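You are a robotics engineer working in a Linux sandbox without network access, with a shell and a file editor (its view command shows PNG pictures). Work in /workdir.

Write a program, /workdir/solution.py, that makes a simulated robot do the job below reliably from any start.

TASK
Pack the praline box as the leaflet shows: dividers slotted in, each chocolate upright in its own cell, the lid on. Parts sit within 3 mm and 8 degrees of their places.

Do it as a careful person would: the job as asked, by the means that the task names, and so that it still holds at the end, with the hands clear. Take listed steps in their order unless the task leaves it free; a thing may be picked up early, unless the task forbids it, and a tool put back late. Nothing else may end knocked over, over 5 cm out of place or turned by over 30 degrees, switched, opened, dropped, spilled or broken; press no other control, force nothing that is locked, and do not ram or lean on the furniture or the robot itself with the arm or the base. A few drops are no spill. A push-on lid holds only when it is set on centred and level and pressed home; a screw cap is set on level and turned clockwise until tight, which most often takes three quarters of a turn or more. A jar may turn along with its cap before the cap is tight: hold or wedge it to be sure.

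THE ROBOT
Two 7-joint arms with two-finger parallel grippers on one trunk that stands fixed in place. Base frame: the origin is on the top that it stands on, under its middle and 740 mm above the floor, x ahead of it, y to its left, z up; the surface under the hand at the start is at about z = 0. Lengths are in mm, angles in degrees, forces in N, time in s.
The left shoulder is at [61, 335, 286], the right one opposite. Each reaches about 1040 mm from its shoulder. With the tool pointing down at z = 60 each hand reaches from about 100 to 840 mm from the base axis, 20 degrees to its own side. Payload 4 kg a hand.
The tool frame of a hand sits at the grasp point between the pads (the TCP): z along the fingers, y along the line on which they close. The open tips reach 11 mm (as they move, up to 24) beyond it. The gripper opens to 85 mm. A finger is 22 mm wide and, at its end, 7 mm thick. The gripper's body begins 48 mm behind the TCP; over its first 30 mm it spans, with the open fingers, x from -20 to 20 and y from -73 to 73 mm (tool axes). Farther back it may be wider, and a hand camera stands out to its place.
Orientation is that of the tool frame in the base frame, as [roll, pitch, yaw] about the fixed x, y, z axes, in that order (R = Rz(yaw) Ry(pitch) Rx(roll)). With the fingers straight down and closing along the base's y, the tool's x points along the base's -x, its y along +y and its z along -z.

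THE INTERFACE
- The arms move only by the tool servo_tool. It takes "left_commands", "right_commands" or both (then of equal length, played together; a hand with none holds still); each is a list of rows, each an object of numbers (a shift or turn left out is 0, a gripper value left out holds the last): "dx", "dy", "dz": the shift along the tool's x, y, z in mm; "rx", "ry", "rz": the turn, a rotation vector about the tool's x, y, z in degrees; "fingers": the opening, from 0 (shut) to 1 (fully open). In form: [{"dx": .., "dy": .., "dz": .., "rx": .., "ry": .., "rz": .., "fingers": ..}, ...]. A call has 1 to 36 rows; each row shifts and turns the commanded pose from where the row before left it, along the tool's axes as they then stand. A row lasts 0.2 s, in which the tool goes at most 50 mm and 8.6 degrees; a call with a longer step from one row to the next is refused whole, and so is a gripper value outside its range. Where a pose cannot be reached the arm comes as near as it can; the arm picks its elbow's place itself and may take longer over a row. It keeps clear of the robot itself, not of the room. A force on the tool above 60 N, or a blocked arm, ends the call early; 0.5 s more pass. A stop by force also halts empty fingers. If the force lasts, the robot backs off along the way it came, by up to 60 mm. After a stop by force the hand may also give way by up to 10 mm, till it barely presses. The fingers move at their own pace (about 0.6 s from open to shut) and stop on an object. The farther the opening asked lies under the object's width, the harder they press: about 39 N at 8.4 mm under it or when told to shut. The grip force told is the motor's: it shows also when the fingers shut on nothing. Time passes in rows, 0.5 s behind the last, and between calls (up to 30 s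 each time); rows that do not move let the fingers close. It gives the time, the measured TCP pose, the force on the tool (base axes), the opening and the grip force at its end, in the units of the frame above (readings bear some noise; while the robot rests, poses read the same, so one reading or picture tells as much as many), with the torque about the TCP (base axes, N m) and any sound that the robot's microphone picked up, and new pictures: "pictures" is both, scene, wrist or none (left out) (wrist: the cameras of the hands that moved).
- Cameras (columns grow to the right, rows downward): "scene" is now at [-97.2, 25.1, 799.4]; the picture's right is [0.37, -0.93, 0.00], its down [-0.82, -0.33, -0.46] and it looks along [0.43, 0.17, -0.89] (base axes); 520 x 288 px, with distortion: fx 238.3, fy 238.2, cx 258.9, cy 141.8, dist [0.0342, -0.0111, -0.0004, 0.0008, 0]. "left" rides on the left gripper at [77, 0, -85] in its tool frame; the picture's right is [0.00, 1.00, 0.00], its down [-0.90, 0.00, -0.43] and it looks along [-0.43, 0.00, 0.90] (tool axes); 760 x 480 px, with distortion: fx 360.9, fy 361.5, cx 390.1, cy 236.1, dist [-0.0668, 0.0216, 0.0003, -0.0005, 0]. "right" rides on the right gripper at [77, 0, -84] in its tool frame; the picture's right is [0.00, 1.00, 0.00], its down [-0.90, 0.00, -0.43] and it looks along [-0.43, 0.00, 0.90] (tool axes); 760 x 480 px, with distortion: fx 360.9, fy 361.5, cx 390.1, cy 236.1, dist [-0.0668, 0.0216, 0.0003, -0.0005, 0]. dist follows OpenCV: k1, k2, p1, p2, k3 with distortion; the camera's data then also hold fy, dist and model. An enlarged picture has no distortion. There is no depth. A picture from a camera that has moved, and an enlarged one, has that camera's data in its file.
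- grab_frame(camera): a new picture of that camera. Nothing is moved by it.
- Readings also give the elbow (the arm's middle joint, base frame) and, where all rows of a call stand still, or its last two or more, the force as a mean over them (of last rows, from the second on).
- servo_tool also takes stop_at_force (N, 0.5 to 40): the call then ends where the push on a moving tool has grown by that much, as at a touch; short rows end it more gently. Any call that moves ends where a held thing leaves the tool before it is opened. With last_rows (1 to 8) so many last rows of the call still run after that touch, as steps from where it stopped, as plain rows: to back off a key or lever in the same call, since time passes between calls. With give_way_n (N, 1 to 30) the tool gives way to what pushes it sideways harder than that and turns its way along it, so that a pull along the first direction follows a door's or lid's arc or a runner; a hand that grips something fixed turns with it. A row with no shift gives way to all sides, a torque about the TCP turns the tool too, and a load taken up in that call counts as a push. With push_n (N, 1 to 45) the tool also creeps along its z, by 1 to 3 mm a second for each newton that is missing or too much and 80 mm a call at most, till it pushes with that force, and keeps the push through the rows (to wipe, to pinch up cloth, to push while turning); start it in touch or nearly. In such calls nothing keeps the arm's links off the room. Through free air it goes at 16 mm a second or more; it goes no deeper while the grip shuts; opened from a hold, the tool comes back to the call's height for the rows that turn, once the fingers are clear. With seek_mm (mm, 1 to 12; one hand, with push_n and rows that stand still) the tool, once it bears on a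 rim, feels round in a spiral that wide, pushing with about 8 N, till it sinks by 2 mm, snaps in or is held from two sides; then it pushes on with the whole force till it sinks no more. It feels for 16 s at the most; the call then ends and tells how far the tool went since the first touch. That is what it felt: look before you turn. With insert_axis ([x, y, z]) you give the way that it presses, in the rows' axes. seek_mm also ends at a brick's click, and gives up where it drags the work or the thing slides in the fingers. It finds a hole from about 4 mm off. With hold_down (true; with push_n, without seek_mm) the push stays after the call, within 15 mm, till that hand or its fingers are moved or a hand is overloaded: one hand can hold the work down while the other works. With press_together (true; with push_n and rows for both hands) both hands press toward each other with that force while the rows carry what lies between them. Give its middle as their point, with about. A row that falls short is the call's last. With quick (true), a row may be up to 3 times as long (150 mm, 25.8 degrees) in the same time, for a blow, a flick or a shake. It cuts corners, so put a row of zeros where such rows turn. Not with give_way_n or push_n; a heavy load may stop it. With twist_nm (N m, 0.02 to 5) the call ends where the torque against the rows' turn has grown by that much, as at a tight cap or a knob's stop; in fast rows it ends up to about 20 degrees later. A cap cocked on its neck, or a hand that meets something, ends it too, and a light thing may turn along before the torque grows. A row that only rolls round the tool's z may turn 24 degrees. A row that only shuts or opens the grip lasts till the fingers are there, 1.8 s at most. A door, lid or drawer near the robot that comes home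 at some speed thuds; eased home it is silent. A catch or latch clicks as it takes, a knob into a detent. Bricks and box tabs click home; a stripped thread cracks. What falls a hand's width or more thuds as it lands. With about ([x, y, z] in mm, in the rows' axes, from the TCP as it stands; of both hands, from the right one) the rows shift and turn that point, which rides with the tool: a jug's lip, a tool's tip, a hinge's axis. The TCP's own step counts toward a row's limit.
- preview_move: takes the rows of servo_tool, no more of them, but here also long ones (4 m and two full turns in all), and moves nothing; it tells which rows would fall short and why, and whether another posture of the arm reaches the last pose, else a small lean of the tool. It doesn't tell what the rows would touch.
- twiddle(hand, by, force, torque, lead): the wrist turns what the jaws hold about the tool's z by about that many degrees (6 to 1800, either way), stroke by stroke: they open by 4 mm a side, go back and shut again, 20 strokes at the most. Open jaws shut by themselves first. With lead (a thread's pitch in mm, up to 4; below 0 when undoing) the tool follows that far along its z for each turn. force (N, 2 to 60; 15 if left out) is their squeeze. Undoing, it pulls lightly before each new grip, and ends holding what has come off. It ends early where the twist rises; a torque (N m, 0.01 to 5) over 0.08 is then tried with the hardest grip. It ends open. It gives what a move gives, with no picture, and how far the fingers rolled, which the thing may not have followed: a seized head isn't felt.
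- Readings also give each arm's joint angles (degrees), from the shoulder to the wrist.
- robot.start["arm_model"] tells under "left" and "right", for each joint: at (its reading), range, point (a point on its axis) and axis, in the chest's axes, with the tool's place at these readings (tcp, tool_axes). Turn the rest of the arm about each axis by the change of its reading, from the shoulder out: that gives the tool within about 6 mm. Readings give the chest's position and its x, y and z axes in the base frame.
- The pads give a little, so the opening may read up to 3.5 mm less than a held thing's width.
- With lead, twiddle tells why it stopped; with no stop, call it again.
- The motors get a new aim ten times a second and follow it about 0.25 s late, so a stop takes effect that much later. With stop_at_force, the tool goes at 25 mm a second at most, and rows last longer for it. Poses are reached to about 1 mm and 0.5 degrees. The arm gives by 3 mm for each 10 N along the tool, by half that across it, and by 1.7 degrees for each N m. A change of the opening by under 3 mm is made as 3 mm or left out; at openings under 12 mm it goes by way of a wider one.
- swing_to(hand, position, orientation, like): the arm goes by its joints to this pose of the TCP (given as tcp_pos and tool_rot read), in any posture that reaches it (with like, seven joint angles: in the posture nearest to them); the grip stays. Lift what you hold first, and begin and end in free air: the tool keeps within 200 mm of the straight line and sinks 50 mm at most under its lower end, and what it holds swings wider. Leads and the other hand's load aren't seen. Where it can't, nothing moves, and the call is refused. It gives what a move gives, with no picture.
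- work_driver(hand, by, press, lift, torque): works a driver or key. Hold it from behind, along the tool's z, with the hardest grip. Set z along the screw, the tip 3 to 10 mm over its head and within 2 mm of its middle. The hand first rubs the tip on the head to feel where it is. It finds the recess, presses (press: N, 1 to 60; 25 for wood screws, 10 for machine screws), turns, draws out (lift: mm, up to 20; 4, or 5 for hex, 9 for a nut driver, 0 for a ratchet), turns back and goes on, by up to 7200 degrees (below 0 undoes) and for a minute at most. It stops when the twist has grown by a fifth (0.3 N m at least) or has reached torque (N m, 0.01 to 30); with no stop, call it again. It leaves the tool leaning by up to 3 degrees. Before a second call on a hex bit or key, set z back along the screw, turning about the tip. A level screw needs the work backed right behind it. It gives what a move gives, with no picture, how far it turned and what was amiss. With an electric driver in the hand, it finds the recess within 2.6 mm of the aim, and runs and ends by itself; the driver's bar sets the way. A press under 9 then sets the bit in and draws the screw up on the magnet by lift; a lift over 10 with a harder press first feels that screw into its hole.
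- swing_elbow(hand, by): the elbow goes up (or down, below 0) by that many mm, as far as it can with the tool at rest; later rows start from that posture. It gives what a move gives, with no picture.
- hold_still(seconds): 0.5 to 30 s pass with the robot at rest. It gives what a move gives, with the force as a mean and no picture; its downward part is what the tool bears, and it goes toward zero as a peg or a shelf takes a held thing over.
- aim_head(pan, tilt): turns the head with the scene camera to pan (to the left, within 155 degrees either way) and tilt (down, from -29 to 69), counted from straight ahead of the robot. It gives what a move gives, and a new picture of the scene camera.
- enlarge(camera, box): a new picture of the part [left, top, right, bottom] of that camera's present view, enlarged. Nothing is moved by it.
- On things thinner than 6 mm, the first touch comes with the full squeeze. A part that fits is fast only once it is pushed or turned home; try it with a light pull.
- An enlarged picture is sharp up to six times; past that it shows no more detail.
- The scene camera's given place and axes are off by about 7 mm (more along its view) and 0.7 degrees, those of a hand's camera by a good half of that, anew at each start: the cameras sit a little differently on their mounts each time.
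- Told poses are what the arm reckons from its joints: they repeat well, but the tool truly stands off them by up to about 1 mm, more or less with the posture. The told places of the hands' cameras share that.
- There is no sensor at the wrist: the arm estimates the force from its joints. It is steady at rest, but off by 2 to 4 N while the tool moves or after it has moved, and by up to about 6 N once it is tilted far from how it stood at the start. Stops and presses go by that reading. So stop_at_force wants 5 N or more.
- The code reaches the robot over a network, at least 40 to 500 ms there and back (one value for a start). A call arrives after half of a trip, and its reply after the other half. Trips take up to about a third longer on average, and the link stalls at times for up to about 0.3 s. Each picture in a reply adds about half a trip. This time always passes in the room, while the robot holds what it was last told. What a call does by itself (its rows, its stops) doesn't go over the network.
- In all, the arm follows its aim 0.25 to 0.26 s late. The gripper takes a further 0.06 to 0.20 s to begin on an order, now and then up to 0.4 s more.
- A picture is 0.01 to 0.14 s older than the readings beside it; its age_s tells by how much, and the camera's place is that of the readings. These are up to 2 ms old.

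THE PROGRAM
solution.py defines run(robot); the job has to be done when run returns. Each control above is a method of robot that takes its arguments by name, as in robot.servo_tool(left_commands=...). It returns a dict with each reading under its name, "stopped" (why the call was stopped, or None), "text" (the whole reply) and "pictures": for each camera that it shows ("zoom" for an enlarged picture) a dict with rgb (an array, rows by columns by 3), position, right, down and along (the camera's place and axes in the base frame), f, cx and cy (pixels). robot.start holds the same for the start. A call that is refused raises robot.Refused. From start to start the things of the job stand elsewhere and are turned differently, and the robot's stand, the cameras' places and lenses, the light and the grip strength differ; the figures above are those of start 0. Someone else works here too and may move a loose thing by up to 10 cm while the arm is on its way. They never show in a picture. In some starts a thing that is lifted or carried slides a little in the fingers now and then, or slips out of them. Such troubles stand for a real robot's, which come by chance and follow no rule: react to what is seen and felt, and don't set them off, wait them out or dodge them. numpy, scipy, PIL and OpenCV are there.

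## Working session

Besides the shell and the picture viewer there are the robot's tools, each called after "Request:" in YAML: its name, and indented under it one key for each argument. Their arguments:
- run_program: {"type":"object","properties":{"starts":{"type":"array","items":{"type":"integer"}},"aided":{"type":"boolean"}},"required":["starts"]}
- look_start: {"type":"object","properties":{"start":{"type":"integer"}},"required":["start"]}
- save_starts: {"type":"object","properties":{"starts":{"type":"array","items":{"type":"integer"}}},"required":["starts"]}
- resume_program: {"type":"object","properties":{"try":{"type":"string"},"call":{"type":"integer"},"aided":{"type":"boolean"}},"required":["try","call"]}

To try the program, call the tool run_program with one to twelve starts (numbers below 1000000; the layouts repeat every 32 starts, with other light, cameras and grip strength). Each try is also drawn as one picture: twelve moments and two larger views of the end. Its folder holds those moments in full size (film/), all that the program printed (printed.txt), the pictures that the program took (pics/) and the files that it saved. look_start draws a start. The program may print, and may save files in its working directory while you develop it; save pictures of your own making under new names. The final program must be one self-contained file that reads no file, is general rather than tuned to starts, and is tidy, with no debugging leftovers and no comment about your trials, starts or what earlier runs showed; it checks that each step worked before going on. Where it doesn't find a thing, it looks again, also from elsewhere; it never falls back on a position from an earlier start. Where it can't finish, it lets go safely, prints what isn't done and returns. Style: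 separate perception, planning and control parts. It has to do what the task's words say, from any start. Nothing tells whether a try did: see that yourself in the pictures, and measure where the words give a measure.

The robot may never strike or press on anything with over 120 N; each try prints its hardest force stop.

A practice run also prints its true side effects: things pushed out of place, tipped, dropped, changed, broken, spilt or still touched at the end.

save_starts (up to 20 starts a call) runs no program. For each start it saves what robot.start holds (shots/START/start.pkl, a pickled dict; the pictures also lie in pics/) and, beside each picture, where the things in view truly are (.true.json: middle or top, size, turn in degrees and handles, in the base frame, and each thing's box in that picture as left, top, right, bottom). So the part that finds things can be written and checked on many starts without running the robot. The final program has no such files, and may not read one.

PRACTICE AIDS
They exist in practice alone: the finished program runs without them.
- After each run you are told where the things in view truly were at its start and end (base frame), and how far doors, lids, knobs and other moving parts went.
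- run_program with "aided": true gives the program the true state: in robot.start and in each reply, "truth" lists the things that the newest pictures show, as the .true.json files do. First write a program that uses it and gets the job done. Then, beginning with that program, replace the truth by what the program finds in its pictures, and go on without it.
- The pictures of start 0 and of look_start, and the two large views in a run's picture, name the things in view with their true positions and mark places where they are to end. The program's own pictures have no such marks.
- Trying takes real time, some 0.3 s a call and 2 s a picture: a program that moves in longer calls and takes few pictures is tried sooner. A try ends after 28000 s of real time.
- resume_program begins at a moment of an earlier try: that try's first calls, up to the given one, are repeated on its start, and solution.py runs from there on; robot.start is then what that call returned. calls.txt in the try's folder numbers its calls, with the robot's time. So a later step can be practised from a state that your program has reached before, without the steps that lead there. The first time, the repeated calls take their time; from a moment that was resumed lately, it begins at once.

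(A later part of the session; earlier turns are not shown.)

```bash
cd /workdir; cat src/b3_parts.py src/b4_sight.py
```

```text
def disc(diameter):
    size = 2 * int(diameter / 2) + 1
    return cv2.getStructuringElement(cv2.MORPH_ELLIPSE, (size, size))


def patches(mask, points):
    """For each connected patch of a chart's mask: its pixels, its least rectangle as a frame, and its sides."""
    count, labels, stats, _ = cv2.connectedComponentsWithStats(mask.astype(np.uint8))
    for label in range(1, count):
        if stats[label, cv2.CC_STAT_AREA] < 40:
            continue
        inside = labels == label
        (x, y), (length, width), yaw = cv2.minAreaRect(points[inside][:, :2].astype(np.float32))
        if width > length:
            length, width, yaw = width, length, yaw + 90
        yield inside, Frame.flat(x, y, 0.0, wrap(yaw, 180)), length, width


def standing_out(colours, step):
    """Where a chart differs from its wider surroundings."""
    background = cv2.medianBlur(np.clip(colours, 0, 255).astype(np.uint8), 2 * int(30 / step) + 1)
    ratio = np.log((colours + 8) / (background + 8.0))
    return (np.ptp(ratio, axis=2) > 0.3) | (ratio.mean(axis=2) < -0.36)


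def dark_lines(colours, step):
    """Where a chart has thin lines darker than both their sides."""
    grey = cv2.GaussianBlur(colours.mean(axis=2), (0, 0), 0.4 / step)
    return grey < 0.87 * cv2.morphologyEx(grey, cv2.MORPH_CLOSE, disc(4.5 / step))


def teal_squares(view, height):
    """Rough frames of teal things as large as the box, each with the teal share of its middle."""
    points, colours, seen = view.table_chart(height, 1.5)
    teal = colour_classes(colours)["teal"] & seen
    for _, frame, length, width in patches(cv2.morphologyEx(teal.astype(np.uint8), cv2.MORPH_CLOSE, disc(15)), points):
        if 125 < width and length < 205:
            middle = np.abs(frame.into(points)[..., :2]).max(axis=2) < 55
            yield frame, teal[middle].mean()


def find_box(view, walls=4):
    """The open box, if the picture shows so many of its walls."""
    def support(box):
        return sorted(match_walls(view, box, 2.5, [(axis, sign)]).support(box)
                      for axis in (0, 1) for sign in (1, -1))[4 - walls]

    fits = [fit_box(view, frame.nudged([0, 0, 0, 0, 0, quarter]), (20, 8, 4, 2.5), LEVEL_AT_ANY_HEIGHT, 0.02)[0]
            for frame, teal in teal_squares(view, RIM_Z - 8) if teal < 0.25 for quarter in (0, 90)]
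    box = max(fits, key=support, default=None)
    if box is not None and support(box) > 0.5 and abs(box.origin[2]) < 30:
        return Frame.flat(*box.origin[:2], 0.0, wrap(box.yaw, 180))
    return None


def lid_edges(view, lid):
    """The lid's outline, and the borders of the ribbons where the bow does not hide them."""
    camera, lines = lid.into(view.camera.origin), []
    for axis in (0, 1):
        for sign in (1, -1):
            normal, tangent = sign * np.eye(3)[axis], np.eye(3)[1 - axis]
            height = 0.0 if camera @ normal > LID_HALF[axis] else LID_HEIGHT
            for side in (tangent, -tangent):
                edge = normal * LID_HALF[axis] + height * UP
                lines.append((edge + 14 * side, edge + (LID_HALF[1 - axis] - 5) * side, normal))
                border = normal * RIBBON_WIDTH / 2 + LID_HEIGHT * UP
                lines.append((border + (38, 18)[axis] * side, border + (LID_HALF[1 - axis] - 4) * side, -normal))
    return Edges.along(lines, 4.0)


def match_lid(view, lid, reach):
    return EdgeMatch(view, lid, lid_edges(view, lid), reach, REDDER, leaves_teal, bias=0.2)


def fit_lid(view, guess, reaches=(14, 6, 2.5), freedoms=LEVEL):
    return fit_frame(guess, lambda lid, reach: [match_lid(view, lid, reach)], reaches, freedoms)


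def fit_loose_lid(view, guess):
    """The lid at any height, and level unless the picture shows a clear tilt."""
    level, support = fit_lid(view, guess, (24, 10, 4, 2.5), LEVEL_AT_ANY_HEIGHT)
    tilted, tilted_support = fit_lid(view, level, (10, 4, 2.5), FREE)
    return (tilted, tilted_support) if level.gap(tilted)[1] > 2.5 else (level, support)


def lid_corners(lid):
    return lid.out([[*((LID_HALF + 1) * (x, y)), z] for x in (-1, 1) for y in (-1, 1) for z in (0, LID_HEIGHT)])


def find_lid(view, height=BOARD_Z):
    """The lid with its open side down at about this height."""
    fits = [fit_lid(view, frame.nudged([0, 0, height, 0, 0, quarter]), (20, 8, 4, 2.5))
            for frame, teal in teal_squares(view, height + LID_HEIGHT - 4) if teal > 0.4 for quarter in (0, 90)]
    lid, support = max(fits, key=lambda fit: fit[1], default=(None, 0))
    return lid if support > 0.55 else None


def leaves_warm(before, after):
    return before[..., 0] > 1.25 * before[..., 2] + 6


def strip_edges(view, strip, kind, sunk):
    """A strip's sides and its two ends; its lowest millimetres may be sunk out of sight."""
    camera = strip.into(view.camera.origin)
    half = np.array([STRIP_LENGTH[kind], STRIP_THICKNESS]) / 2
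    lines = []
    for axis, span in ((1, half[0] - 3), (0, 0.3)):
        for sign in (1, -1):
            normal, tangent = sign * np.eye(3)[axis], np.eye(3)[1 - axis]
            middle = normal * half[axis] + (sunk if camera @ normal > half[axis] else STRIP_HEIGHT) * UP
            lines.append((middle - span * tangent, middle + span * tangent, normal))
    return Edges.along(lines[:2], 3.0), Edges.along(lines[2:3], 0.3), Edges.along(lines[3:], 0.3)


def end_shifts(view, strip, ends, reach, mix, plausible):
    """How far along its length each end of a strip lies from the model's, where the picture shows it."""
    shifts = []
    for edges in ends:
        match = EdgeMatch(view, strip, edges, reach, mix, plausible)
        here, ahead = match.misfit(strip), match.misfit(strip.nudged([1, 0, 0, 0, 0, 0]))
        shifts.append(float(np.median(here / (here - ahead))) if match.found.mean() > 0.7 else None)
    return shifts


def fit_standing_strip(view, guess, kind):
    """A strip in its groove, found by its colour; or None."""
    def edges(strip):
        return strip_edges(view, strip, kind, BOARD_Z - GROOVE_Z)

    def sides(strip, reach):
        return [EdgeMatch(view, strip, edges(strip)[0], reach, BLUE_OVER_RED, leaves_warm)]

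    strip, _ = fit_frame(guess, sides, (20, 6, 4), (1, 5))
    shifts = [shift for shift in end_shifts(view, strip, edges(strip)[1:], 32, BLUE_OVER_RED, leaves_warm)
              if shift is not None]
    if not shifts or np.ptp(shifts) > 5:
        return None
    strip = strip.nudged([np.mean(shifts), 0, 0, 0, 0, 0])
    return strip if sides(strip, 4)[0].support(strip, 2.0) > 0.6 else None


def fit_held_strip(view, guess, kind):
    """A strip in the fingers, seen edge on, or None; also how far its far end is off in height, where it shows."""
    def edges(strip):
        return strip_edges(view, strip, kind, 0.0)

    def sides(strip, reach):
        return [EdgeMatch(view, strip, edges(strip)[0], reach, BLUE + BLUE_OVER_RED, leaves_warm)]

    strip, support = fit_frame(guess, sides, (8, 3, 2.5), (1, 5))
    if support < 0.35:
        return None, None
    camera = strip.into(view.camera.origin)
    slopes = (np.array([0.5, -0.5]) * STRIP_LENGTH[kind] - camera[0]) / (camera[2] - STRIP_HEIGHT)
    shifts = end_shifts(view, strip, edges(strip)[1:], 24, BLUE + BLUE_OVER_RED, leaves_warm)
    (near_slope, near), (far_slope, far) = sorted(zip(slopes, shifts), key=lambda end: abs(end[0]))
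    DBG.say("   ends", near, far, support)  # DBG
    if near is None:
        return None, None
    return strip.nudged([near, 0, 0, 0, 0, 0]), None if far is None else (far - near) / (far_slope - near_slope)


def find_strips(view):
    """Kind, rough frame and apparent width of each strip that lies whole in the picture."""
    step = 1.0
    points, colours, seen = view.table_chart(BOARD_Z + 6, step)
    classes = colour_classes(colours)
    marked = (standing_out(colours, step) | classes["gold"]) & seen & ~classes["teal"]
    cut_off = cv2.dilate((~seen).astype(np.uint8), disc(5)) > 0
    found = []
    for inside, frame, length, width in patches(cv2.morphologyEx(marked.astype(np.uint8), cv2.MORPH_CLOSE, disc(9)), points):
        red, green, blue = colours[inside].T
        warm = red - blue > 0.15 * red + 3
        kind = "long" if np.sum((green - blue)[warm]) > 0.5 * np.sum((red - blue)[warm]) else "short"
        vivid = classes["gold" if kind == "long" else "brown"][inside].sum() > 0.25 * warm.sum()
        if (warm.sum() * step ** 2 > 200 and -6 < length - STRIP_LENGTH[kind] < 18 and width < (28 if vivid else 10)
                and not cut_off[inside].any()):
            found.append((kind, frame.raised(GROOVE_Z), width))
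    return found


def praline_edges(view, praline, kind):
    sight = np.array([0, 0, 11.0]) - praline.into(view.camera.origin)
    sight /= np.linalg.norm(sight)
    first = np.cross(sight, np.eye(3)[np.argmin(np.abs(sight))])
    first /= np.linalg.norm(first)
    angles = np.radians(np.arange(0, 360, 7.5))[:, None]
    outward = np.cos(angles) * first + np.sin(angles) * np.cross(sight, first)
    level = np.linalg.norm(outward[:, :2], axis=1, keepdims=True) + 1e-9
    profile = np.array(PROFILES[kind])
    radius, height = profile[np.argmax(level * profile[:, 0] + outward[:, 2:] * profile[:, 1], axis=1)].T
    return Edges(np.c_[outward[:, :2] / level * radius[:, None], height], np.cross(sight, outward), outward)


def snap_praline(view, guess, kind, radius):
    """The place near the guess where the picture darkens most across the whole outline."""
    edges = praline_edges(view, guess, kind)
    pixels = view.project(guess.out(edges.points))
    normals = view.project(guess.out(edges.points + 0.5 * edges.outward)) - pixels
    normals /= np.linalg.norm(normals, axis=1, keepdims=True)
    steps = np.linspace(-radius, radius, 33)
    shifts = np.array([(x, y, 0.0) for x in steps for y in steps])
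    middle = guess.out(11 * UP)
    moved = pixels + (view.project(middle + shifts) - view.project(middle))[:, None]
    (inner, seen), (outer, _) = view.sample(moved - 0.8 * normals), view.sample(moved + 1.6 * normals)
    contrast = np.clip(np.log((outer[..., 2] + 8) / (inner[..., 2] + 8)), 0, 0.3) * seen
    return guess.shifted(shifts[np.argmax(contrast.sum(axis=1))])


def fit_praline(view, guess, kind, radius=8.0):
    def match(praline, reach):
        return [EdgeMatch(view, praline, praline_edges(view, praline, kind), reach, BLUE)]

    return fit_frame(snap_praline(view, guess, kind, radius), match, (2.5, 2.0), (0, 1))


def praline_kind(view, praline):
    """What the colours in the middle of a praline say that it is."""
    points, colours, seen = view.chart(praline.raised(19), 24, 24, 0.5)
    radius = np.linalg.norm(points - praline.raised(19).origin, axis=2)
    inside, around = radius < 11, (radius > 20) & (radius < 24)
    if seen[inside].mean() < 0.9:
        return None
    classes = colour_classes(colours)
    share = {name: mask[inside].mean() for name, mask in classes.items()}
    if classes["teal"][around].mean() > 0.35:
        return None
    for kind, colour in (("cherry", "red"), ("pistachio", "green"), ("foil", "gold")):
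        if share[colour] > 0.3:
            return kind
    if 0.04 < share["nut"] < 0.45 and share["cream"] < 0.3:
        return "hazelnut"
    stripes = dark_lines(colours, 0.5)[radius < 7].mean()
    return "white" if share["cream"] > 0.35 and stripes > 0.08 else None


def find_pralines(view, height=TRAY_Z):
    """Kind, frame and support of each praline in the picture, taken to stand at this height."""
    step = 1.0
    points, colours, seen = view.table_chart(height + 15, step)
    marked = (standing_out(colours, step) | dark_lines(colours, step)) & seen
    marked = cv2.morphologyEx(marked.astype(np.uint8), cv2.MORPH_CLOSE, disc(11))
    ring = disc(57).astype(np.float32) - np.pad(disc(45), 6)
    score = (cv2.filter2D(marked.astype(np.float32), -1, disc(27) / disc(27).sum())
             - cv2.filter2D(marked.astype(np.float32), -1, ring / ring.sum()))
    found = []
    for _ in range(24):
        peak = np.unravel_index(np.argmax(score), score.shape)
        if score[peak] < 0.3:
            break
        cv2.circle(score, (int(peak[1]), int(peak[0])), int(26 / step), 0, -1)
        praline = snap_praline(view, Frame([*points[peak][:2], height]), "cherry", 5.0)
        kind = praline_kind(view, praline)
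        if kind:
            praline, support = fit_praline(view, praline, kind, 3.0)
            if support > 0.45:
                found.append((kind, praline, support))
    return found


def refit(view, guess, kind):
    """A part that stands about where it is guessed, measured from close by; or None."""
    if kind in STRIP_LENGTH:
        return fit_standing_strip(view, guess, kind)
    if kind == "lid":
        lid, support = fit_lid(view, guess, (24, 10, 4, 2.5))
        return lid if support > 0.6 else None
    praline, support = fit_praline(view, guess, kind, 12.0)
    return praline if support > 0.5 and praline_kind(view, praline) == kind else None


class Sightings:
    """The loose parts as last seen: kind, frame and how steeply the camera looked at them."""

    def __init__(self):
        self.parts = []

    def of(self, kind):
        return [frame for name, frame, _ in self.parts if name == kind]

    def forget(self, frame, within=14):
        self.parts = [part for part in self.parts if np.linalg.norm(part[1].origin - frame.origin) > within]

    def update(self, view, box):
        def steepness(frame):
            sight = view.camera.origin - frame.origin
            return sight[2] / np.linalg.norm(sight)

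        def in_plain_view(kind, frame):
            reach = 20 if kind in PROFILES else 85
            points = frame.out([[reach * x, (reach if kind == "lid" else 20) * y, 18] for x in (-1, 0, 1) for y in (-1, 1)])
            return steepness(frame) > 0.85 and view.sample(view.project(points)[None])[1].all()

        lid = find_lid(view)
        seen = [(kind, frame) for kind, frame, _ in find_strips(view) + find_pralines(view)]
        seen = [(kind, frame) for kind, frame in seen if steepness(frame) > 0.7 and on_table(frame)
                and not any(covers(square, frame) for square in (box, lid) if square is not None)]
        seen += [("lid", lid)] if lid is not None else []
        kept = [part for part in self.parts if not in_plain_view(*part[:2])]
        for kind, frame in seen:
            same = [part for part in kept if part[0] == kind and np.linalg.norm(part[1].origin - frame.origin) < 18]
            if all(steepness(frame) > steep - 0.05 for _, _, steep in same):
                kept = [part for part in kept if part not in same] + [(kind, frame, steepness(frame))]
        self.parts = kept


def on_table(frame):
    return -20 < frame.origin[0] < 580 and abs(frame.origin[1]) < 830


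def covers(square, frame):
    """Whether a frame lies within the box or the lid."""
    return bool(np.all(np.abs(square.into(frame.origin)[:2]) < LID_HALF + 3))
```

```bash
cd /workdir; cat src/c_arm.py src/d_plan.py src/e_hand.py
```

```text
UPPER_ARM, FOREARM, WRIST_TO_TCP = 420.8, 314.3, 309.5
COLUMN_RADIUS = 52.0
HAND_SPHERES = np.array([
    [0, 45, -62, 28], [0, -45, -62, 28], [0, 0, -100, 48], [-35, 0, -95, 28],
    [72, 20, -100, 26], [72, -20, -100, 26], [0, 0, -165, 48], [0, 0, -235, 48], [0, 0, -310, 50]], float)


def distance_to_segment(points, start, end):
    along = end - start
    share = np.clip((points - start) @ along / (along @ along), 0, 1)
    return np.linalg.norm(points - start - share[:, None] * along, axis=1)


class ArmModel:
    """One arm with its elbow straight up: joint angles, reach and clearance for a tool pose."""

    def __init__(self, start, side):
        chest = Frame(start["chest position"], np.array(start["chest axes"]).T)
        feet = {name: chest.out(arm["point"][0]) * [1, 1, 0] for name, arm in start["arm_model"].items()}
        self.sign = 1.0 if side == "left" else -1.0
        self.shoulder = feet[side] + chest.origin[2] * UP
        self.columns = [(foot, foot + 330 * UP, COLUMN_RADIUS) for foot in feet.values()]
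        self.columns.append((np.array([-35.0, 0, 0]), np.array([-35.0, 0, 800]), 35.0))
        self.keep_out = None
        self.load = np.zeros((0, 4))

    def wrist(self, pose):
        """Azimuth and radius of the wrist about the shoulder, and its height over it."""
        offset = pose.out([0, 0, -WRIST_TO_TCP]) - self.shoulder
        return bearing(offset), np.hypot(offset[0], offset[1]), offset[2]

    def joints(self, pose):
        azimuth, radius, height = self.wrist(pose)
        cosine = (radius ** 2 + height ** 2 - UPPER_ARM ** 2 - FOREARM ** 2) / (2 * UPPER_ARM * FOREARM)
        bend = np.arccos(np.clip(cosine, -1, 1))
        lift = np.arctan2(radius, height) - np.arctan2(FOREARM * np.sin(bend), UPPER_ARM + FOREARM * np.cos(bend))
        bend, lift = np.degrees([bend, lift])
        hand = (about_z(azimuth) @ about_y(lift + bend)).T @ pose.axes @ about_z(180)
        return np.array([-self.sign * azimuth, lift, 0.0, bend, self.sign * bearing(hand[:, 2]),
                         np.degrees(np.arccos(np.clip(hand[2, 2], -1, 1))),
                         self.sign * bearing([-hand[2, 0], hand[2, 1]])])

    def clearance(self, pose, joints):
        """Least gap from the hand and its load to the robot's columns, its own upper arm and the keep-out."""
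        spheres = np.vstack([HAND_SPHERES, self.load])
        centres, radii = pose.out(spheres[:, :3]), spheres[:, 3]
        elbow = self.shoulder + about_z(-self.sign * joints[0]) @ about_y(joints[1]) @ (UPPER_ARM * UP)
        gaps = [distance_to_segment(centres, start, end) - radii - radius
                for start, end, radius in self.columns + [(self.shoulder, elbow, COLUMN_RADIUS)]]
        if self.keep_out is not None:
            gaps.append(self.keep_out(centres) - radii)
        return min(np.min(gap) for gap in gaps)

    def strain(self, pose):
        """0 for an easy pose, growing toward the limits; 1 or more counts as out of reach."""
        joints = self.joints(pose)
        nearness = [(abs(joints[0]) - 120) / 40, (joints[3] - 132) / 11.5, (42 - joints[3]) / 24,
                    (abs(joints[4]) - 60) / 50, (24 - joints[5]) / 19, (joints[5] - 100) / 13,
                    (abs(joints[6]) - 148) / 20, (20 - self.clearance(pose, joints)) / 20]
        return max(0.0, *nearness) ** 2

    def arc(self, start, goal, bulge):
        """Poses round the shoulder from start to goal that keep the last joint off its stop."""
        def polar(pose):
            azimuth, radius, _ = self.wrist(pose)
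            joints = self.joints(pose)
            roll = -self.sign * (joints[6] + joints[4] * np.cos(np.radians(joints[5])))
            return np.array([azimuth, radius, pose.tips[2], roll + wrap(pose.yaw - azimuth - roll), pose.lean])

        first, last = polar(start), polar(goal)
        change = last - first
        length = np.linalg.norm([np.radians(change[0]) * (max(first[1], last[1]) + abs(bulge)),
                                 abs(change[1]) + np.pi * abs(bulge), change[2]])
        count = int(max(length / 42, np.hypot(change[0] + change[3], change[4]) / 7.5, abs(change[3]) / 9)) + 1
        poses = []
        for share in np.arange(1, count) / count:
            azimuth, radius, height, yaw, lean = first + share * change
            radius += bulge * np.sin(np.pi * share)
            pose = tool_pose([0, 0, height], azimuth + yaw, lean)
            shift = self.shoulder + about_z(azimuth)[:, 0] * radius - pose.out([0, 0, -WRIST_TO_TCP])
            poses.append(pose.shifted(shift * [1, 1, 0]))
        return poses + [goal]

    def route(self, start, goal, cruise):
        """Up to the cruising height of the fingertips, across on the easiest arc, and down to the goal."""
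        best = None
        for extra in (0, 120, 260):
            ends = [pose.raised(max(0.0, cruise + extra - pose.tips[2])) for pose in (start, goal)]
            allowed = max(0.7, *(self.strain(pose) + 0.02 for pose in ends))
            for bulge in (0, 50, -50, 110, -110):
                poses = self.arc(*ends, bulge)
                worst = max(self.strain(pose) for pose in poses)
                if best is None or worst < best[0]:
                    best = (worst, [ends[0]] + poses + [goal])
                if worst <= min(allowed, 1.0):
                    return best[1]
        return best[1]


CAMERA_IN_TOOL = np.array([77.0, 0.0, -85.0])
CLEAR_SIGHT = np.array([-0.276, 0.0, 0.961])   # from the camera, just past the fingertips
PRALINE_GRIP = 13.0                            # fingertips over a praline's foot
LEANS = (0, 5, -5, 10, -10, 15, -15, 20, -20, 25, 30, 35, 40)


def leaflet_keep_out(box):
    """Distance to the space behind the box in which the leaflet leans back."""
    foot = box.origin[0] + 125
    normal = np.array([-np.cos(np.radians(18)), 0.0, np.sin(np.radians(18))])
    return lambda points: np.maximum.reduce([(points - [foot, 0, 0]) @ normal, points[:, 2] - 275,
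                                             np.abs(points[:, 1] - box.origin[1]) - 345])


def viewing_pose(point, distance, yaw, lean):
    pose = tool_pose([0, 0, 0], yaw, lean)
    return pose.shifted(point - pose.out(CAMERA_IN_TOOL + distance * CLEAR_SIGHT))


def easiest_view(model, point, distance, yaws):
    poses = [viewing_pose(point, distance, yaw, lean) for yaw in yaws for lean in (14, 7, 0, -8, -16, 22)]
    return min(poses, key=lambda pose: model.strain(pose) + 0.004 * abs(pose.lean - 14))


def calibration_poses(model, box):
    """Views of the box from all round, near and far, in the middle and at the sides of the picture."""
    middle = box.out(RIM_Z * UP)
    azimuth = bearing(middle - model.shoulder)
    return [easiest_view(model, middle + about_z(azimuth + yaw)[:, 1] * aside, distance, [azimuth + yaw])
            for yaw, distance, aside in ((-95, 175, 0), (-40, 260, 90), (-10, 260, -110), (10, 175, 0),
                                         (40, 260, 110), (95, 175, 0))]


def lookouts(model, low):
    """Poses from which this arm's half of the table is searched."""
    if low:
        spots = [(x, y, 180) for y in (90, 290, 490, 690) for x in (120, 250, 380)]
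    else:
        spots = [(340, 190, 310), (170, 190, 310), (170, 550, 310), (340, 550, 310)]
    poses = [min((tool_pose([x, model.sign * y, z], yaw, lean) for yaw in (0, 45, -45, 90, -90) for lean in (13, 0)),
                 key=lambda pose: model.strain(pose) + 0.002 * abs(pose.yaw) + 0.01 * (13 - pose.lean))
             for x, y, z in spots]
    return [pose for pose in poses if model.strain(pose) < 0.9]


def parking_pose(model):
    return tool_pose([200, model.sign * 660, 320], model.sign * 60)


def corner_drop(lean):
    """How far a leaning pad's corner lies under the middle of its tip."""
    return 11 * abs(np.sin(np.radians(lean)))


def strip_grips():
    """Tool poses in a standing strip's frame, each with a cost."""
    depth = BOARD_Z + 2.3 - GROOVE_Z
    return [(tool_pose([offset, 0, depth + corner_drop(lean)], 0, lean),
             0.012 * abs(lean - 4) + 0.012 * abs(offset) + 0.3 * (offset < 0))
            for lean in LEANS for offset in (0, 15, -15, 30, 42)]


def praline_grips():
    return [(tool_pose([0, 0, PRALINE_GRIP], 0, lean), 0.02 * abs(lean)) for lean in LEANS]


def lid_grips():
    return [(tool_pose([0, 0, LID_HEIGHT + 2.5 + corner_drop(lean)], 90, lean), 0.02 * abs(lean - 4))
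            for lean in LEANS if abs(lean) <= 20]


def load_spheres(kind):
    """Spheres about the parts of a held thing that stand out from the hand, in its own frame."""
    if kind == "lid":
        return np.array([[x * 55, y * 60, 10, 30] for x in (-1, 1) for y in (-1, 1)], float)
    if kind in STRIP_LENGTH:
        return np.array([[x, 0, 9, 10] for x in (-68, -40, 40, 68)], float)
    return np.zeros((0, 4))


def slot_frame(kind, sign):
    """A seated strip's frame in the box's."""
    if kind == "long":
        return Frame.flat(sign * PITCH[0] / 2, 0, FLOOR_Z, 90)
    return Frame.flat(0, sign * PITCH[1] / 2, FLOOR_Z, 0)


def strip_over(kind, along, aside, height, dip=0.0):
    """A strip's frame in its slot's, given by the lower corner of its end on the camera's side, which may dip."""
    corner = Frame([STRIP_LENGTH[kind] / 2, 0, 0])
    return corner @ Frame([along, aside, height - FLOOR_Z], about_y(dip)) @ corner.inverse()


def cell_frame(cell):
    return Frame([*(PITCH * cell), FLOOR_Z])


def cell_goals(cell):
    """A praline's frames in the box's with which the fingers, once opened, stay inside the walls."""
    outline = np.array([[x * half, y * reach, 0] for half, reach in ((11, 23), (4, 31)) for x in (-1, 1) for y in (-1, 1)])
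    goals = [cell_frame(cell).nudged([0, 0, 0, 0, 0, yaw]) for yaw in (0, 25, 42, 65, 90, 115, 138, 155)]
    goals = [goal for goal in goals if np.all(np.abs(goal.out(outline)[:, :2]) < BOX_HALF - WALL - 1)]
    return turns(goals)


def turns(frames, step=180):
    """The frames, turned by every multiple of the step."""
    return [frame.nudged([0, 0, 0, 0, 0, yaw]) for frame in frames for yaw in range(0, 360, step)]


class Transfer:
    """A way to carry a part: the arm, the tool's pose in the part's frame, and the part's goal in the box's."""

    def __init__(self, side, part, grip, goal, cost):
        self.side, self.part, self.grip, self.goal, self.cost = side, part, grip, goal, cost


def effort(model, pose):
    """The cost of going down to this pose; infinite where the arm cannot."""
    strain = max(model.strain(pose), model.strain(pose.raised(50)))
    return strain if strain < 1 else np.inf


def plan_transfer(models, side_costs, parts, grips, goals, box):
    """The cheapest transfer of one of the parts to one of the goals, or None."""
    options = []
    for side, model in models.items():
        for grip, grip_cost in grips:
            pick, part = min(((effort(model, part @ grip), part) for part in parts), key=lambda pair: pair[0])
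            if np.isfinite(pick):
                options += [Transfer(side, part, grip, goal,
                                     side_costs[side] + grip_cost + pick + effort(model, box @ goal @ grip))
                            for goal in goals]
    return min((option for option in options if np.isfinite(option.cost)), key=lambda option: option.cost, default=None)


class Setback(Exception):
    """A step did not work out; it can be tried again."""


class Slipped(Setback):
    """The part has left the fingers."""


class Link:
    """The robot and its latest readings."""

    def __init__(self, robot):
        self.robot = robot
        self.readings = robot.start

    def call(self, name, **arguments):
        reply = getattr(self.robot, name)(**arguments)
        DBG.called(name, reply)  # DBG
        self.readings = {**self.readings, **reply}
        return reply


class Hand:
    """Moves one arm and keeps track of the pose that it was last told."""

    def __init__(self, link, side, start):
        self.link, self.side = link, side
        self.model = ArmModel(start, side)
        self.aim = self.pose
        self.mount = np.zeros(6)
        self.gains = None
        self.hold = self.source = None
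        self.least_width = 0.0

    def read(self, name):
        return np.array(self.link.readings[f"{self.side}_{name}"], float)

    @property
    def pose(self):
        return Frame(self.read("tcp_pos"), Rotation.from_euler("xyz", self.read("tool_rot"), degrees=True).as_matrix())

    @property
    def width(self):
        return float(self.read("grip_width"))

    def rows_through(self, poses, step=48.0, angle=8.3):
        rows, here = [], self.aim
        for goal in poses:
            distance, rotation = here.gap(goal)
            if distance < 0.01 and rotation < 0.01 and len(poses) > 1:
                continue
            start, count = here, int(max(distance / step, rotation / angle) - 1e-6) + 1
            for index in range(count):
                there = start.toward(goal, (index + 1) / count)
                change = [*here.into(there.origin), *turn_vector(here.axes.T @ there.axes)]
                rows.append((dict(zip(("dx", "dy", "dz", "rx", "ry", "rz"), map(float, change))), there))
                here = there
        return rows

    def play(self, commands, **options):
        reply = self.link.call("servo_tool", **{f"{self.side}_commands": commands}, **options)
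        if self.hold is not None and (self.width < self.least_width or "left the tool" in (reply["stopped"] or "")):
            self.aim = self.pose
            self.drop_load()
            DBG.say("SLIP", self.pose.tips, self.width, reply["stopped"], len(commands))  # DBG
            raise Slipped("it slipped out of the fingers")
        return reply

    def is_at(self, goal):
        distance, rotation = goal.gap(self.pose)
        return distance < 1.5 and rotation < 1.0

    def follow(self, poses, step=48.0, opening=None):
        """Go through the poses; false if the hand was stopped or fell short."""
        rows = self.rows_through(poses, step)
        for first in range(0, len(rows), 36):
            batch = rows[first:first + 36]
            commands, goal = [row for row, _ in batch], batch[-1][1]
            if opening is not None:
                commands[0]["fingers"] = opening / FULL_OPENING
            reply = self.play(commands)
            if not reply["stopped"] and not self.is_at(goal):
                DBG.say("lag", self.side, goal.gap(self.pose), [k for k in reply if "reach" in k])  # DBG
                reply = self.play([{"dx": 0.0}] * 3)
            if reply["stopped"] or goal.gap(self.pose)[0] > 3 or goal.gap(self.pose)[1] > 2:
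                DBG.say("SHORT", self.side, goal.gap(self.pose), reply["stopped"], self.read("joint angles"), self.model.joints(goal))  # DBG
                self.aim = self.pose
                return False
            self.aim = goal.toward(self.pose, 0.1)
        return True

    def feel(self, goal, force=6.0, step=2.0):
        """Go straight toward the goal till something resists; true if it did."""
        start = self.aim
        line = goal.origin - start.origin
        step = max(step, np.linalg.norm(line) / 35)
        reply = self.play([row for row, _ in self.rows_through([goal], step)], stop_at_force=force)
        share = (self.pose.origin - start.origin) @ line / (line @ line)
        self.aim = start.toward(goal, share) if reply["stopped"] else goal
        if self.aim.gap(self.pose)[0] > 4:
            self.aim = self.pose
        return bool(reply["stopped"])

    def move(self, goal, **options):
        return self.follow([goal], **options)

    def fingers(self, opening):
        self.play([{"fingers": min(opening / FULL_OPENING, 1.0)}])

    def grip(self, part, opening, least_width, spheres):
        """Close the fingers on a part that has this frame."""
        self.fingers(opening)
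        if self.width < least_width:
            raise Setback("the fingers closed on nothing")
        self.hold, self.least_width, self.source = self.pose.inverse() @ part, least_width, part
        self.model.load = np.c_[self.hold.out(spheres[:, :3]), spheres[:, 3]]

    def drop_load(self):
        self.hold, self.model.load = None, np.zeros((0, 4))

    def release(self, opening):
        self.drop_load()
        self.fingers(opening)

    def carrying(self, part):
        """The tool's pose that puts the held part at this frame."""
        return part @ self.hold.inverse()

    @property
    def part(self):
        return self.pose @ self.hold

    def rise(self, height, **options):
        """Go straight up till the fingertips are at least this high."""
        return self.move(self.aim.raised(max(0.0, height - self.aim.tips[2])), **options)

    def swing(self, goal):
        """Go by the joints into the elbow-up posture at this pose."""
        try:
            self.link.call("swing_to", hand=self.side, position=goal.origin.tolist(),
                           orientation=Rotation.from_matrix(goal.axes).as_euler("xyz", degrees=True).tolist(),
                           like=self.model.joints(goal).tolist())
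        except self.link.robot.Refused:
            return False
        self.aim = self.pose
        return self.aim.gap(goal)[0] < 10

    def raise_elbow(self):
        if abs(self.read("joint angles")[2]) > 35:
            self.link.call("swing_elbow", hand=self.side, by=400)
            self.aim = self.pose

    def travel(self, goal, cruise=80.0, opening=None):
        """Go up, across and down to the goal; false if the hand could not get there."""
        self.raise_elbow()
        if self.follow(self.model.route(self.aim, goal, cruise), opening=opening):
            return True
        if self.aim.gap(goal)[0] < 10 and self.move(goal):
            return True
        self.rise(200)
        return self.swing(goal.raised(max(0.0, 200 - goal.tips[2]))) and self.move(goal, opening=opening)

    def look(self):
        picture = self.link.call("grab_frame", camera=self.side)["pictures"][self.side]
        if self.gains is None:
            self.gains = white_gains(picture["rgb"])
        DBG.looked(self, picture)  # DBG
        return View(picture, self.pose, self.width, self.mount, self.gains)
```

```bash
cd /workdir; cat src/f_pack.py; cat dev/dbg.py; cat dev/ed.py; cat dev/show.sh; cat dev/mkres.py
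```

```text
class Packer:
    def __init__(self, robot):
        self.link = Link(robot)
        self.hands = {side: Hand(self.link, side, robot.start) for side in ("right", "left")}
        self.working = None
        self.calibrated = set()
        self.box = None
        self.sightings = Sightings()

    # Getting about

    def park(self, hand):
        hand.travel(parking_pose(hand.model), cruise=150)

    def use(self, side):
        """Give the table to one hand; the other keeps out of its way."""
        if self.working not in (None, side):
            self.park(self.hands[self.working])
        self.working = side
        return self.hands[side]

    def go(self, hand, pose, **options):
        if not hand.travel(pose, **options):
            raise Setback("the hand could not get there")

    def get_ready(self):
        for hand in self.hands.values():
            hand.move(hand.aim.raised(max(0.0, 380 - hand.aim.origin[2])), opening=FULL_OPENING)
        waiting = list(self.hands.values())
        for _ in range(2):
            waiting = [hand for hand in waiting if not hand.swing(parking_pose(hand.model))]
        for hand in waiting:
            self.park(hand)

    # Looking for things

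    def set_box(self, box):
        if self.box is not None:
            box = Frame.flat(*box.origin, self.box.yaw + wrap(box.yaw - self.box.yaw, 180))
        else:
            for hand in self.hands.values():
                hand.model.keep_out = leaflet_keep_out(box)
        self.box = box

    def take_stock(self, view):
        box = find_box(view, 3 if self.box is None else 4)
        if box is not None and (self.box is None or box.gap(self.box)[0] > 8):
            self.set_box(box)
        self.sightings.update(view, self.box)

    def search(self, enough):
        """Look over the table, from high up and then from closer, till enough is known."""
        sides = sorted(self.hands, key=lambda side: side != self.working)
        for low in (False, True):
            for side in sides:
                for pose in lookouts(self.hands[side].model, low):
                    hand = self.use(side)
                    if hand.travel(pose, cruise=150, opening=FULL_OPENING):
                        self.take_stock(hand.look())
                    if enough():
                        return True
            sides.reverse()
        return False

    def calibrate(self, side):
        hand = self.use(side)
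        for _ in range(3):
            views = []
            for pose in calibration_poses(hand.model, self.box):
                if hand.model.strain(pose) < 1 and hand.travel(pose, cruise=100, opening=FULL_OPENING):
                    views.append(hand.look())
            box = next(filter(None, map(find_box, reversed(views))), None)
            if box is None:
                self.find_box_anew()
                continue
            mount, box, support = calibrate_mount(views, box)
            self.set_box(box)
            DBG.say("calib", side, len(views), mount, fr(box), support)  # DBG
            if support > 0.6 and len(views) >= 4:
                hand.mount = mount
                self.calibrated.add(side)
                return
        raise Setback("the camera could not be set by the box")

    def find_box_anew(self):
        old = self.box
        if not self.search(lambda: self.box is not old):
            raise Setback("the box is not to be seen")

    def overview(self, hand, place):
        """Take stock of what lies round a place from high over it."""
        point = place.origin * [1, 1, 0]
        azimuth = bearing(point - hand.model.shoulder)
        pose = easiest_view(hand.model, point, 360, [azimuth + yaw for yaw in (0, 45, -45, 90, -90)])
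        if hand.travel(pose, cruise=150, opening=FULL_OPENING if hand.hold is None else None):
            self.take_stock(hand.look())

    def locate(self, kind):
        if not self.sightings.of(kind) and not self.search(lambda: self.sightings.of(kind)):
            raise Setback("it is not to be seen")
        return self.sightings.of(kind)

    def track_box(self, view, both_ways=True):
        """Take the box's place from this picture; true if it shows the box about where it was."""
        box, better, worse = fit_box(view, self.box)
        DBG.say("  box", fr(self.box.inverse() @ box), better, worse, DBG.true("praline box", box))  # DBG
        if (worse if both_ways else better) < 0.5:
            return False
        self.set_box(box)
        return True

    def over_box(self, hand, place, cruise=80.0, both_ways=True):
        """Go to a tool pose given in the box's frame, following the box if it has moved; gives the view from there."""
        for _ in range(4):
            expected = self.box
            self.go(hand, self.box @ place, cruise=cruise)
            view = hand.look()
            if not self.track_box(view, both_ways):
                self.overview(hand, self.box)
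            elif self.box.gap(expected)[0] < 5:
                return view
        raise Setback("the box is not where it was")

    def face_box(self, hand, pose):
        """Measure the box with the hand turned as in this pose of the box's frame."""
        middle = np.array([0, 0, RIM_Z])
        poses = [viewing_pose(middle, distance, pose.yaw, lean) for distance in (190, 230) for lean in (pose.lean, 0, 12)]
        return self.over_box(hand, min(poses, key=lambda view: max(hand.model.strain(self.box @ view), 0.5)))

    def plan(self, parts, grips, goals):
        models = {side: hand.model for side, hand in self.hands.items()}
        costs = {side: 0.0 if side == self.working else 0.12 for side in models}
        transfer = plan_transfer(models, costs, parts, grips, goals, self.box)
        if transfer is None:
            raise Setback("no arm reaches it")
        return transfer



    def approach(self, kind, grips, goals):
        """Bring a hand over a part of this kind and see it from there; gives the hand and the transfer."""
        for _ in range(6):
            transfer = self.plan(turns(self.locate(kind), 30 if kind in PROFILES else 180), grips, goals)
            if transfer.side not in self.calibrated:
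                self.calibrate(transfer.side)
                continue
            hand = self.use(transfer.side)
            DBG.say("plan", kind, transfer.side, transfer.cost, transfer.grip.tips, transfer.part.yaw, transfer.grip.lean, transfer.goal.yaw)  # DBG
            self.face_box(hand, transfer.goal @ transfer.grip)
            self.go(hand, (transfer.part @ transfer.grip).raised(55), opening=FULL_OPENING)
            part = refit(hand.look(), transfer.part, kind)
            self.sightings.forget(transfer.part)
            if part is not None:
                DBG.say("  part", fr(part), DBG.true(kind, part))  # DBG
                transfer.part = part
                return hand, transfer
            DBG.say("  NOT THERE", fr(transfer.part), DBG.true(kind, transfer.part))  # DBG
            self.overview(hand, transfer.part)
        raise Setback("it is never where it was seen")

    def take(self, kind, grips, goals):
        """Close a hand on a part of this kind, in a way that suits one of the goals."""
        hand, transfer = self.approach(kind, grips, goals)
        wide, tight, least = JAWS[kind]
        pose = transfer.part @ transfer.grip
        hand.follow([pose.raised(45), pose.raised(25)], step=10, opening=wide)
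        if hand.feel(pose, 8.0, step=4.0):
            raise Setback("the fingers met something")
        hand.grip(transfer.part, tight, least, load_spheres(kind))
        DBG.say("  grip", hand.width, hand.read("grasp_force"), fr(transfer.part.inverse() @ hand.pose), hand.read("ft_force"))  # DBG
        return hand, transfer.goal

    def put_back(self, hand):
        pose = hand.carrying(hand.source)
        if hand.travel(pose.raised(20), cruise=100):
            hand.feel(pose)

    # The dividers

    def see_held_strip(self, hand, view, kind):
        strip, lift = fit_held_strip(view, hand.part, kind)
        if strip is None:
            DBG.say("  held: not seen", DBG.true(kind, hand.part))  # DBG
            return None
        DBG.say("  held", fr(hand.part.inverse() @ strip), lift, hand.width, DBG.true(kind, strip))  # DBG
        hand.hold = view.tool.inverse() @ strip.raised(lift if lift is not None and lift < -1.5 else 0)
        return lift

    def insert_strip(self, kind, sign):
        hand, slot = self.take(kind, strip_grips(), turns([slot_frame(kind, sign)]))
        hand.move(hand.aim.raised(14), step=7)
        inward = -np.sign(slot.axes[:, 1] @ slot.origin)

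        def tool(*place):
            return hand.carrying(self.box @ slot @ strip_over(kind, *place))

        def report(tag):  # DBG
            e = (self.box @ slot).inverse() @ hand.part  # DBG
            a = np.radians(e.yaw) * 72  # DBG
            DBG.say(f"  {tag} along {e.origin[0]:.2f} lat {e.origin[1] + a:.2f} {e.origin[1] - a:.2f} z {e.origin[2] + FLOOR_Z:.1f} pitch {e.lean:.2f}", hand.read("ft_force"))  # DBG

        view = self.over_box(hand, hand.carrying(slot @ strip_over(kind, -12, 10 * inward, 64)), 85, False)
        self.see_held_strip(hand, view, kind)
        hand.move(tool(-3, 0, 54, 4), step=8)
        hand.follow([tool(-3, 0, 45, 4), tool(0.9, 0, 45, 4), tool(0.7, 0, 44.8, 2), tool(0.5, 0, 44.5, 0)], step=3)
        view = hand.look()
        self.track_box(view, False)
        self.see_held_strip(hand, view, kind)
        report("in")  # DBG
        for near, far in ((0, 0), (1, 1), (-1, -1), (1, -1), (-1, 1), (2, 2), (-2, -2)):
            def shifted(height):
                change = [0, (near + far) / 2, 0, 0, 0, np.degrees((near - far) / STRIP_LENGTH[kind])]
                return hand.carrying(self.box @ slot.nudged(change).raised(height - FLOOR_Z))

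            hand.move(shifted(min(hand.part.origin[2] + 3, 43)), step=3)
            hand.feel(shifted(FLOOR_Z - 1.5), 6.0)
            report("down")  # DBG
            if hand.part.origin[2] < FLOOR_Z + 2:
                break
        hand.release(14)
        hand.rise(75)
        hand.look()
        DBG.say("END", kind, DBG.true(kind, self.box @ slot), DBG.true("praline box", self.box))  # DBG

    # The pralines

    def place_praline(self, kind, cell):
        hand, goal = self.take(kind, praline_grips(), cell_goals(cell))
        view = hand.look()
        praline, support = fit_praline(view, hand.part, kind, 2.5)
        DBG.say("  held", fr(hand.part.inverse() @ praline), support, hand.width, DBG.true(kind, praline))  # DBG
        if support > 0.5:
            hand.hold = view.tool.inverse() @ praline
        self.over_box(hand, hand.carrying(goal.raised(36)), 70, False)
        DBG.say("  over", hand.width, fr(hand.part), DBG.true(kind, hand.part))  # DBG
        pose = hand.carrying(self.box @ goal)
        hit = hand.feel(pose.raised(LINER_Z + 0.9 + corner_drop(pose.lean) - pose.tips[2]), 6.0, step=3.0)
        DBG.say("  down", hit, fr((self.box @ goal).inverse() @ hand.part), hand.width, hand.read("ft_force"))  # DBG
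        hand.release(hand.width + 4.5)
        hand.rise(62, step=8)
        view = self.over_box(hand, self.box.inverse() @ easiest_view(hand.model, self.box.out(goal.origin), 190, [hand.aim.yaw]))
        praline, support = fit_praline(view, self.box @ goal, kind)
        DBG.say("END", kind, cell, self.box.into(praline.origin) - goal.origin, support, praline_kind(view, praline), DBG.cell(kind, cell))  # DBG

    # The lid

    def see_held_lid(self, hand):
        """Measure the lid in the fingers; gives the view of what lies beside it."""
        view = hand.look()
        lid, support = fit_loose_lid(view, hand.part)
        DBG.say("  held", fr(hand.part.inverse() @ lid), support, fr(lid), DBG.true("lid", lid))  # DBG
        if support < 0.5:
            raise Setback("it is not in the fingers as it was taken")
        hand.hold = view.tool.inverse() @ lid
        view.hide(lid_corners(lid))
        return view

    def put_on_lid(self):
        hand, seat = self.take("lid", lid_grips(), turns([Frame([0, 0, LID_SEAT_Z])]))

        def tool(aside, back, height):
            return hand.carrying(self.box @ seat.nudged([aside, -back, height - LID_SEAT_Z, 0, 0, 0]))

        for aside in (35, -35):
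            self.go(hand, tool(aside, 15, RIM_Z + 16), cruise=100 if aside > 0 else 0)
            if not self.track_box(self.see_held_lid(hand), False):
                raise Setback("the box is not where it was")
        hand.move(tool(0, 0, RIM_Z + 10), step=15)
        self.see_held_lid(hand)
        hit = hand.feel(tool(0, 0, LID_SEAT_Z - 2), 8.0)
        DBG.say("  down", hit, fr(self.box.inverse() @ hand.part), hand.read("ft_force"))  # DBG
        self.see_held_lid(hand)
        if hand.part.origin[2] > RIM_Z - 6:
            raise Setback("it rests on the rim")
        touch = hand.aim
        hand.feel(touch.raised(-12), 18.0, step=1.5)
        DBG.say("  push", fr(self.box.inverse() @ hand.part), hand.read("ft_force"))  # DBG
        hand.move(hand.pose.raised(1))
        hand.release(36)
        hand.rise(120)
        lid, support = fit_loose_lid(hand.look(), self.box @ seat)
        DBG.say("END lid", fr((self.box @ seat).inverse() @ lid), support, DBG.true("lid", self.box), DBG.true("praline box", self.box))  # DBG

    # The job

    def attempt(self, name, step, *arguments):
        for _ in range(3):
            try:
                step(*arguments)
                return True
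            except Setback as setback:
                print(f"{name}: {setback}")
                DBG.say("SETBACK", name, setback)  # DBG
                hand = self.hands[self.working]
                if hand.hold is not None:
                    self.put_back(hand)
                hand.release(max(hand.width + 5, 14))
                hand.rise(100)
                self.overview(hand, hand.aim)
                if isinstance(setback, Slipped) and DBG.dump(): return False  # DBG
        return False

    def pack(self):
        self.get_ready()
        self.search(lambda: self.box is not None)
        for kind in ("long", "short"):
            for sign in (1, -1):
                self.attempt(kind, self.insert_strip, kind, sign)
        for cell, kind in CELLS.items():
            self.attempt(kind, self.place_praline, kind, cell)
        self.attempt("lid", self.put_on_lid)
        self.park(self.hands[self.working])


def run(robot):
    Packer(robot).pack()
import pickle, sys
np.set_printoptions(suppress=True, precision=2, linewidth=220)


class DBG:
    calls = 0
    time = 0
    truth = None
    meta = []
    log = open("log.txt", "w")

    @classmethod
    def called(cls, name, reply):
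        cls.calls += 1
        cls.time = reply.get("time", cls.time)
        if name == "grab_frame":
            cls.truth = reply.get("truth")

    @classmethod
    def say(cls, *what):
        what = [np.round(np.array(w, float), 2) if isinstance(w, (float, tuple)) else w for w in what]
        print(f"[{cls.calls} {cls.time:.0f}]", *what, file=cls.log, flush=True)

    @classmethod
    def looked(cls, hand, picture):
        cls.meta.append(dict(call=cls.calls, side=hand.side, tag=sys._getframe(2).f_code.co_name,
                             pic={k: v for k, v in picture.items() if k != "rgb"}, tool=(hand.pose.origin, hand.pose.axes),
                             width=hand.width, mount=hand.mount.copy(), gains=hand.gains, truth=cls.truth))
        pickle.dump(cls.meta, open("meta.pkl", "wb"))

    @classmethod
    def true(cls, name, near):
        c = [t for t in cls.truth or [] if name in t["name"]]
        if not c:
            return ""
        t = min(c, key=lambda t: np.linalg.norm(t["centre"] - near.origin))
        return "TRUE %d %d %d y%d t%d" % (*t['centre'], t['yaw'], t['tilt'])

    @classmethod
    def cell(cls, kind, cell):
        b = [t for t in cls.truth or [] if t["name"] == "praline box"]
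        c = [t for t in cls.truth or [] if kind in t["name"]]
        if not b or not c: return ""
        box = Frame.flat(*b[0]["centre"], wrap(b[0]["yaw"] + 90, 180))
        e = [(box.into(t["centre"]) - [*(PITCH * cell), 0], t["tilt"]) for t in c]
        return "TRUE %s t%d" % min(e, key=lambda p: np.linalg.norm(p[0]))

    @classmethod
    def dump(cls):
        odd = False
        for t in cls.truth or []:
            if t["tilt"] > 6 and "leaflet" not in t["name"] or t["centre"][2] < 14 and "board" not in t["name"] and "tray" not in t["name"] and "jig" not in t["name"]:
                cls.say("   ODD", t["name"], t["centre"], t["yaw"], t["tilt"]); odd = odd or t["tilt"] > 20
        return odd


def fr(frame):
    return "(%.1f %.1f %.1f | %.1f %.1f %.1f)" % (*frame.origin, *Rotation.from_matrix(frame.axes).as_euler('xyz', degrees=True))


def sub(f,a,b,n=1):
    s=open(f).read(); assert s.count(a)>=1,(f,a); open(f,'w').write(s.replace(a,b) if n==0 else s.replace(a,b,n))
def between(f,a,b,new):
    s=open(f).read(); i=s.index(a); j=len(s) if b is None else s.index(b,i); open(f,'w').write(s[:i]+new+s[j:])
#!/bin/bash
# usage: show.sh RUN pattern...
r=$1; shift
for d in runs/${r}_start*; do echo "== $d"; grep -E "$1" $d/log.txt | cut -c1-${2:-150}; done
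"""usage: mkres.py RUN CALL -> dev/res_state.py with resumed(robot)"""
import sys,pickle,base64,re,numpy as np
run,call=sys.argv[1],int(sys.argv[2]); st=int(re.search(r'start(\d+)',run).group(1))
M=[m for m in pickle.load(open(f'runs/{run}/meta.pkl','rb')) if m['call']<=call]
try:
    S=pickle.load(open(f'runs/{run}/start.pkl','rb'))
except FileNotFoundError:
    S=pickle.load(open(f'shots/{st}/start.pkl','rb'))
state=dict(arm_model=S['arm_model'],mount={m['side']:m['mount'] for m in M},gains={m['side']:m['gains'] for m in M},side=M[-1]['side'])
T={}
for m in M:
    for t in m['truth'] or []: T[t['name']]=t
state['things']=T
open('dev/res_state.py','w').write(f'''import base64
STATE = pickle.loads(base64.b64decode({base64.b64encode(pickle.dumps(state))!r}))


def resumed(robot):
    robot.start["arm_model"] = STATE["arm_model"]
    DBG.calls = {call}
    p = Packer(robot)
    for side, hand in p.hands.items():
        hand.mount, hand.gains = STATE["mount"].get(side, np.zeros(6)), STATE["gains"].get(side)
        if hand.mount.any():
            p.calibrated.add(side)
    p.working = STATE["side"]
    b = STATE["things"]["praline box"]
    p.set_box(Frame.flat(*b["centre"][:2], 0, wrap(b["yaw"] + 90, 180)))
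    for name, t in STATE["things"].items():
        for kind in list(PROFILES) + ["long", "short", "lid"]:
            if kind in name and (kind == "lid" or not covers(p.box, Frame(t["centre"]))):
                z = TRAY_Z if kind in PROFILES else BOARD_Z if kind == "lid" else GROOVE_Z
                p.sightings.parts.append((kind, Frame.flat(*t["centre"][:2], z, t["yaw"] + (90 if kind == "lid" else 0)), 0.9))
    return p
''')
print({k:(v['centre'],v['yaw']) for k,v in T.items()})
```

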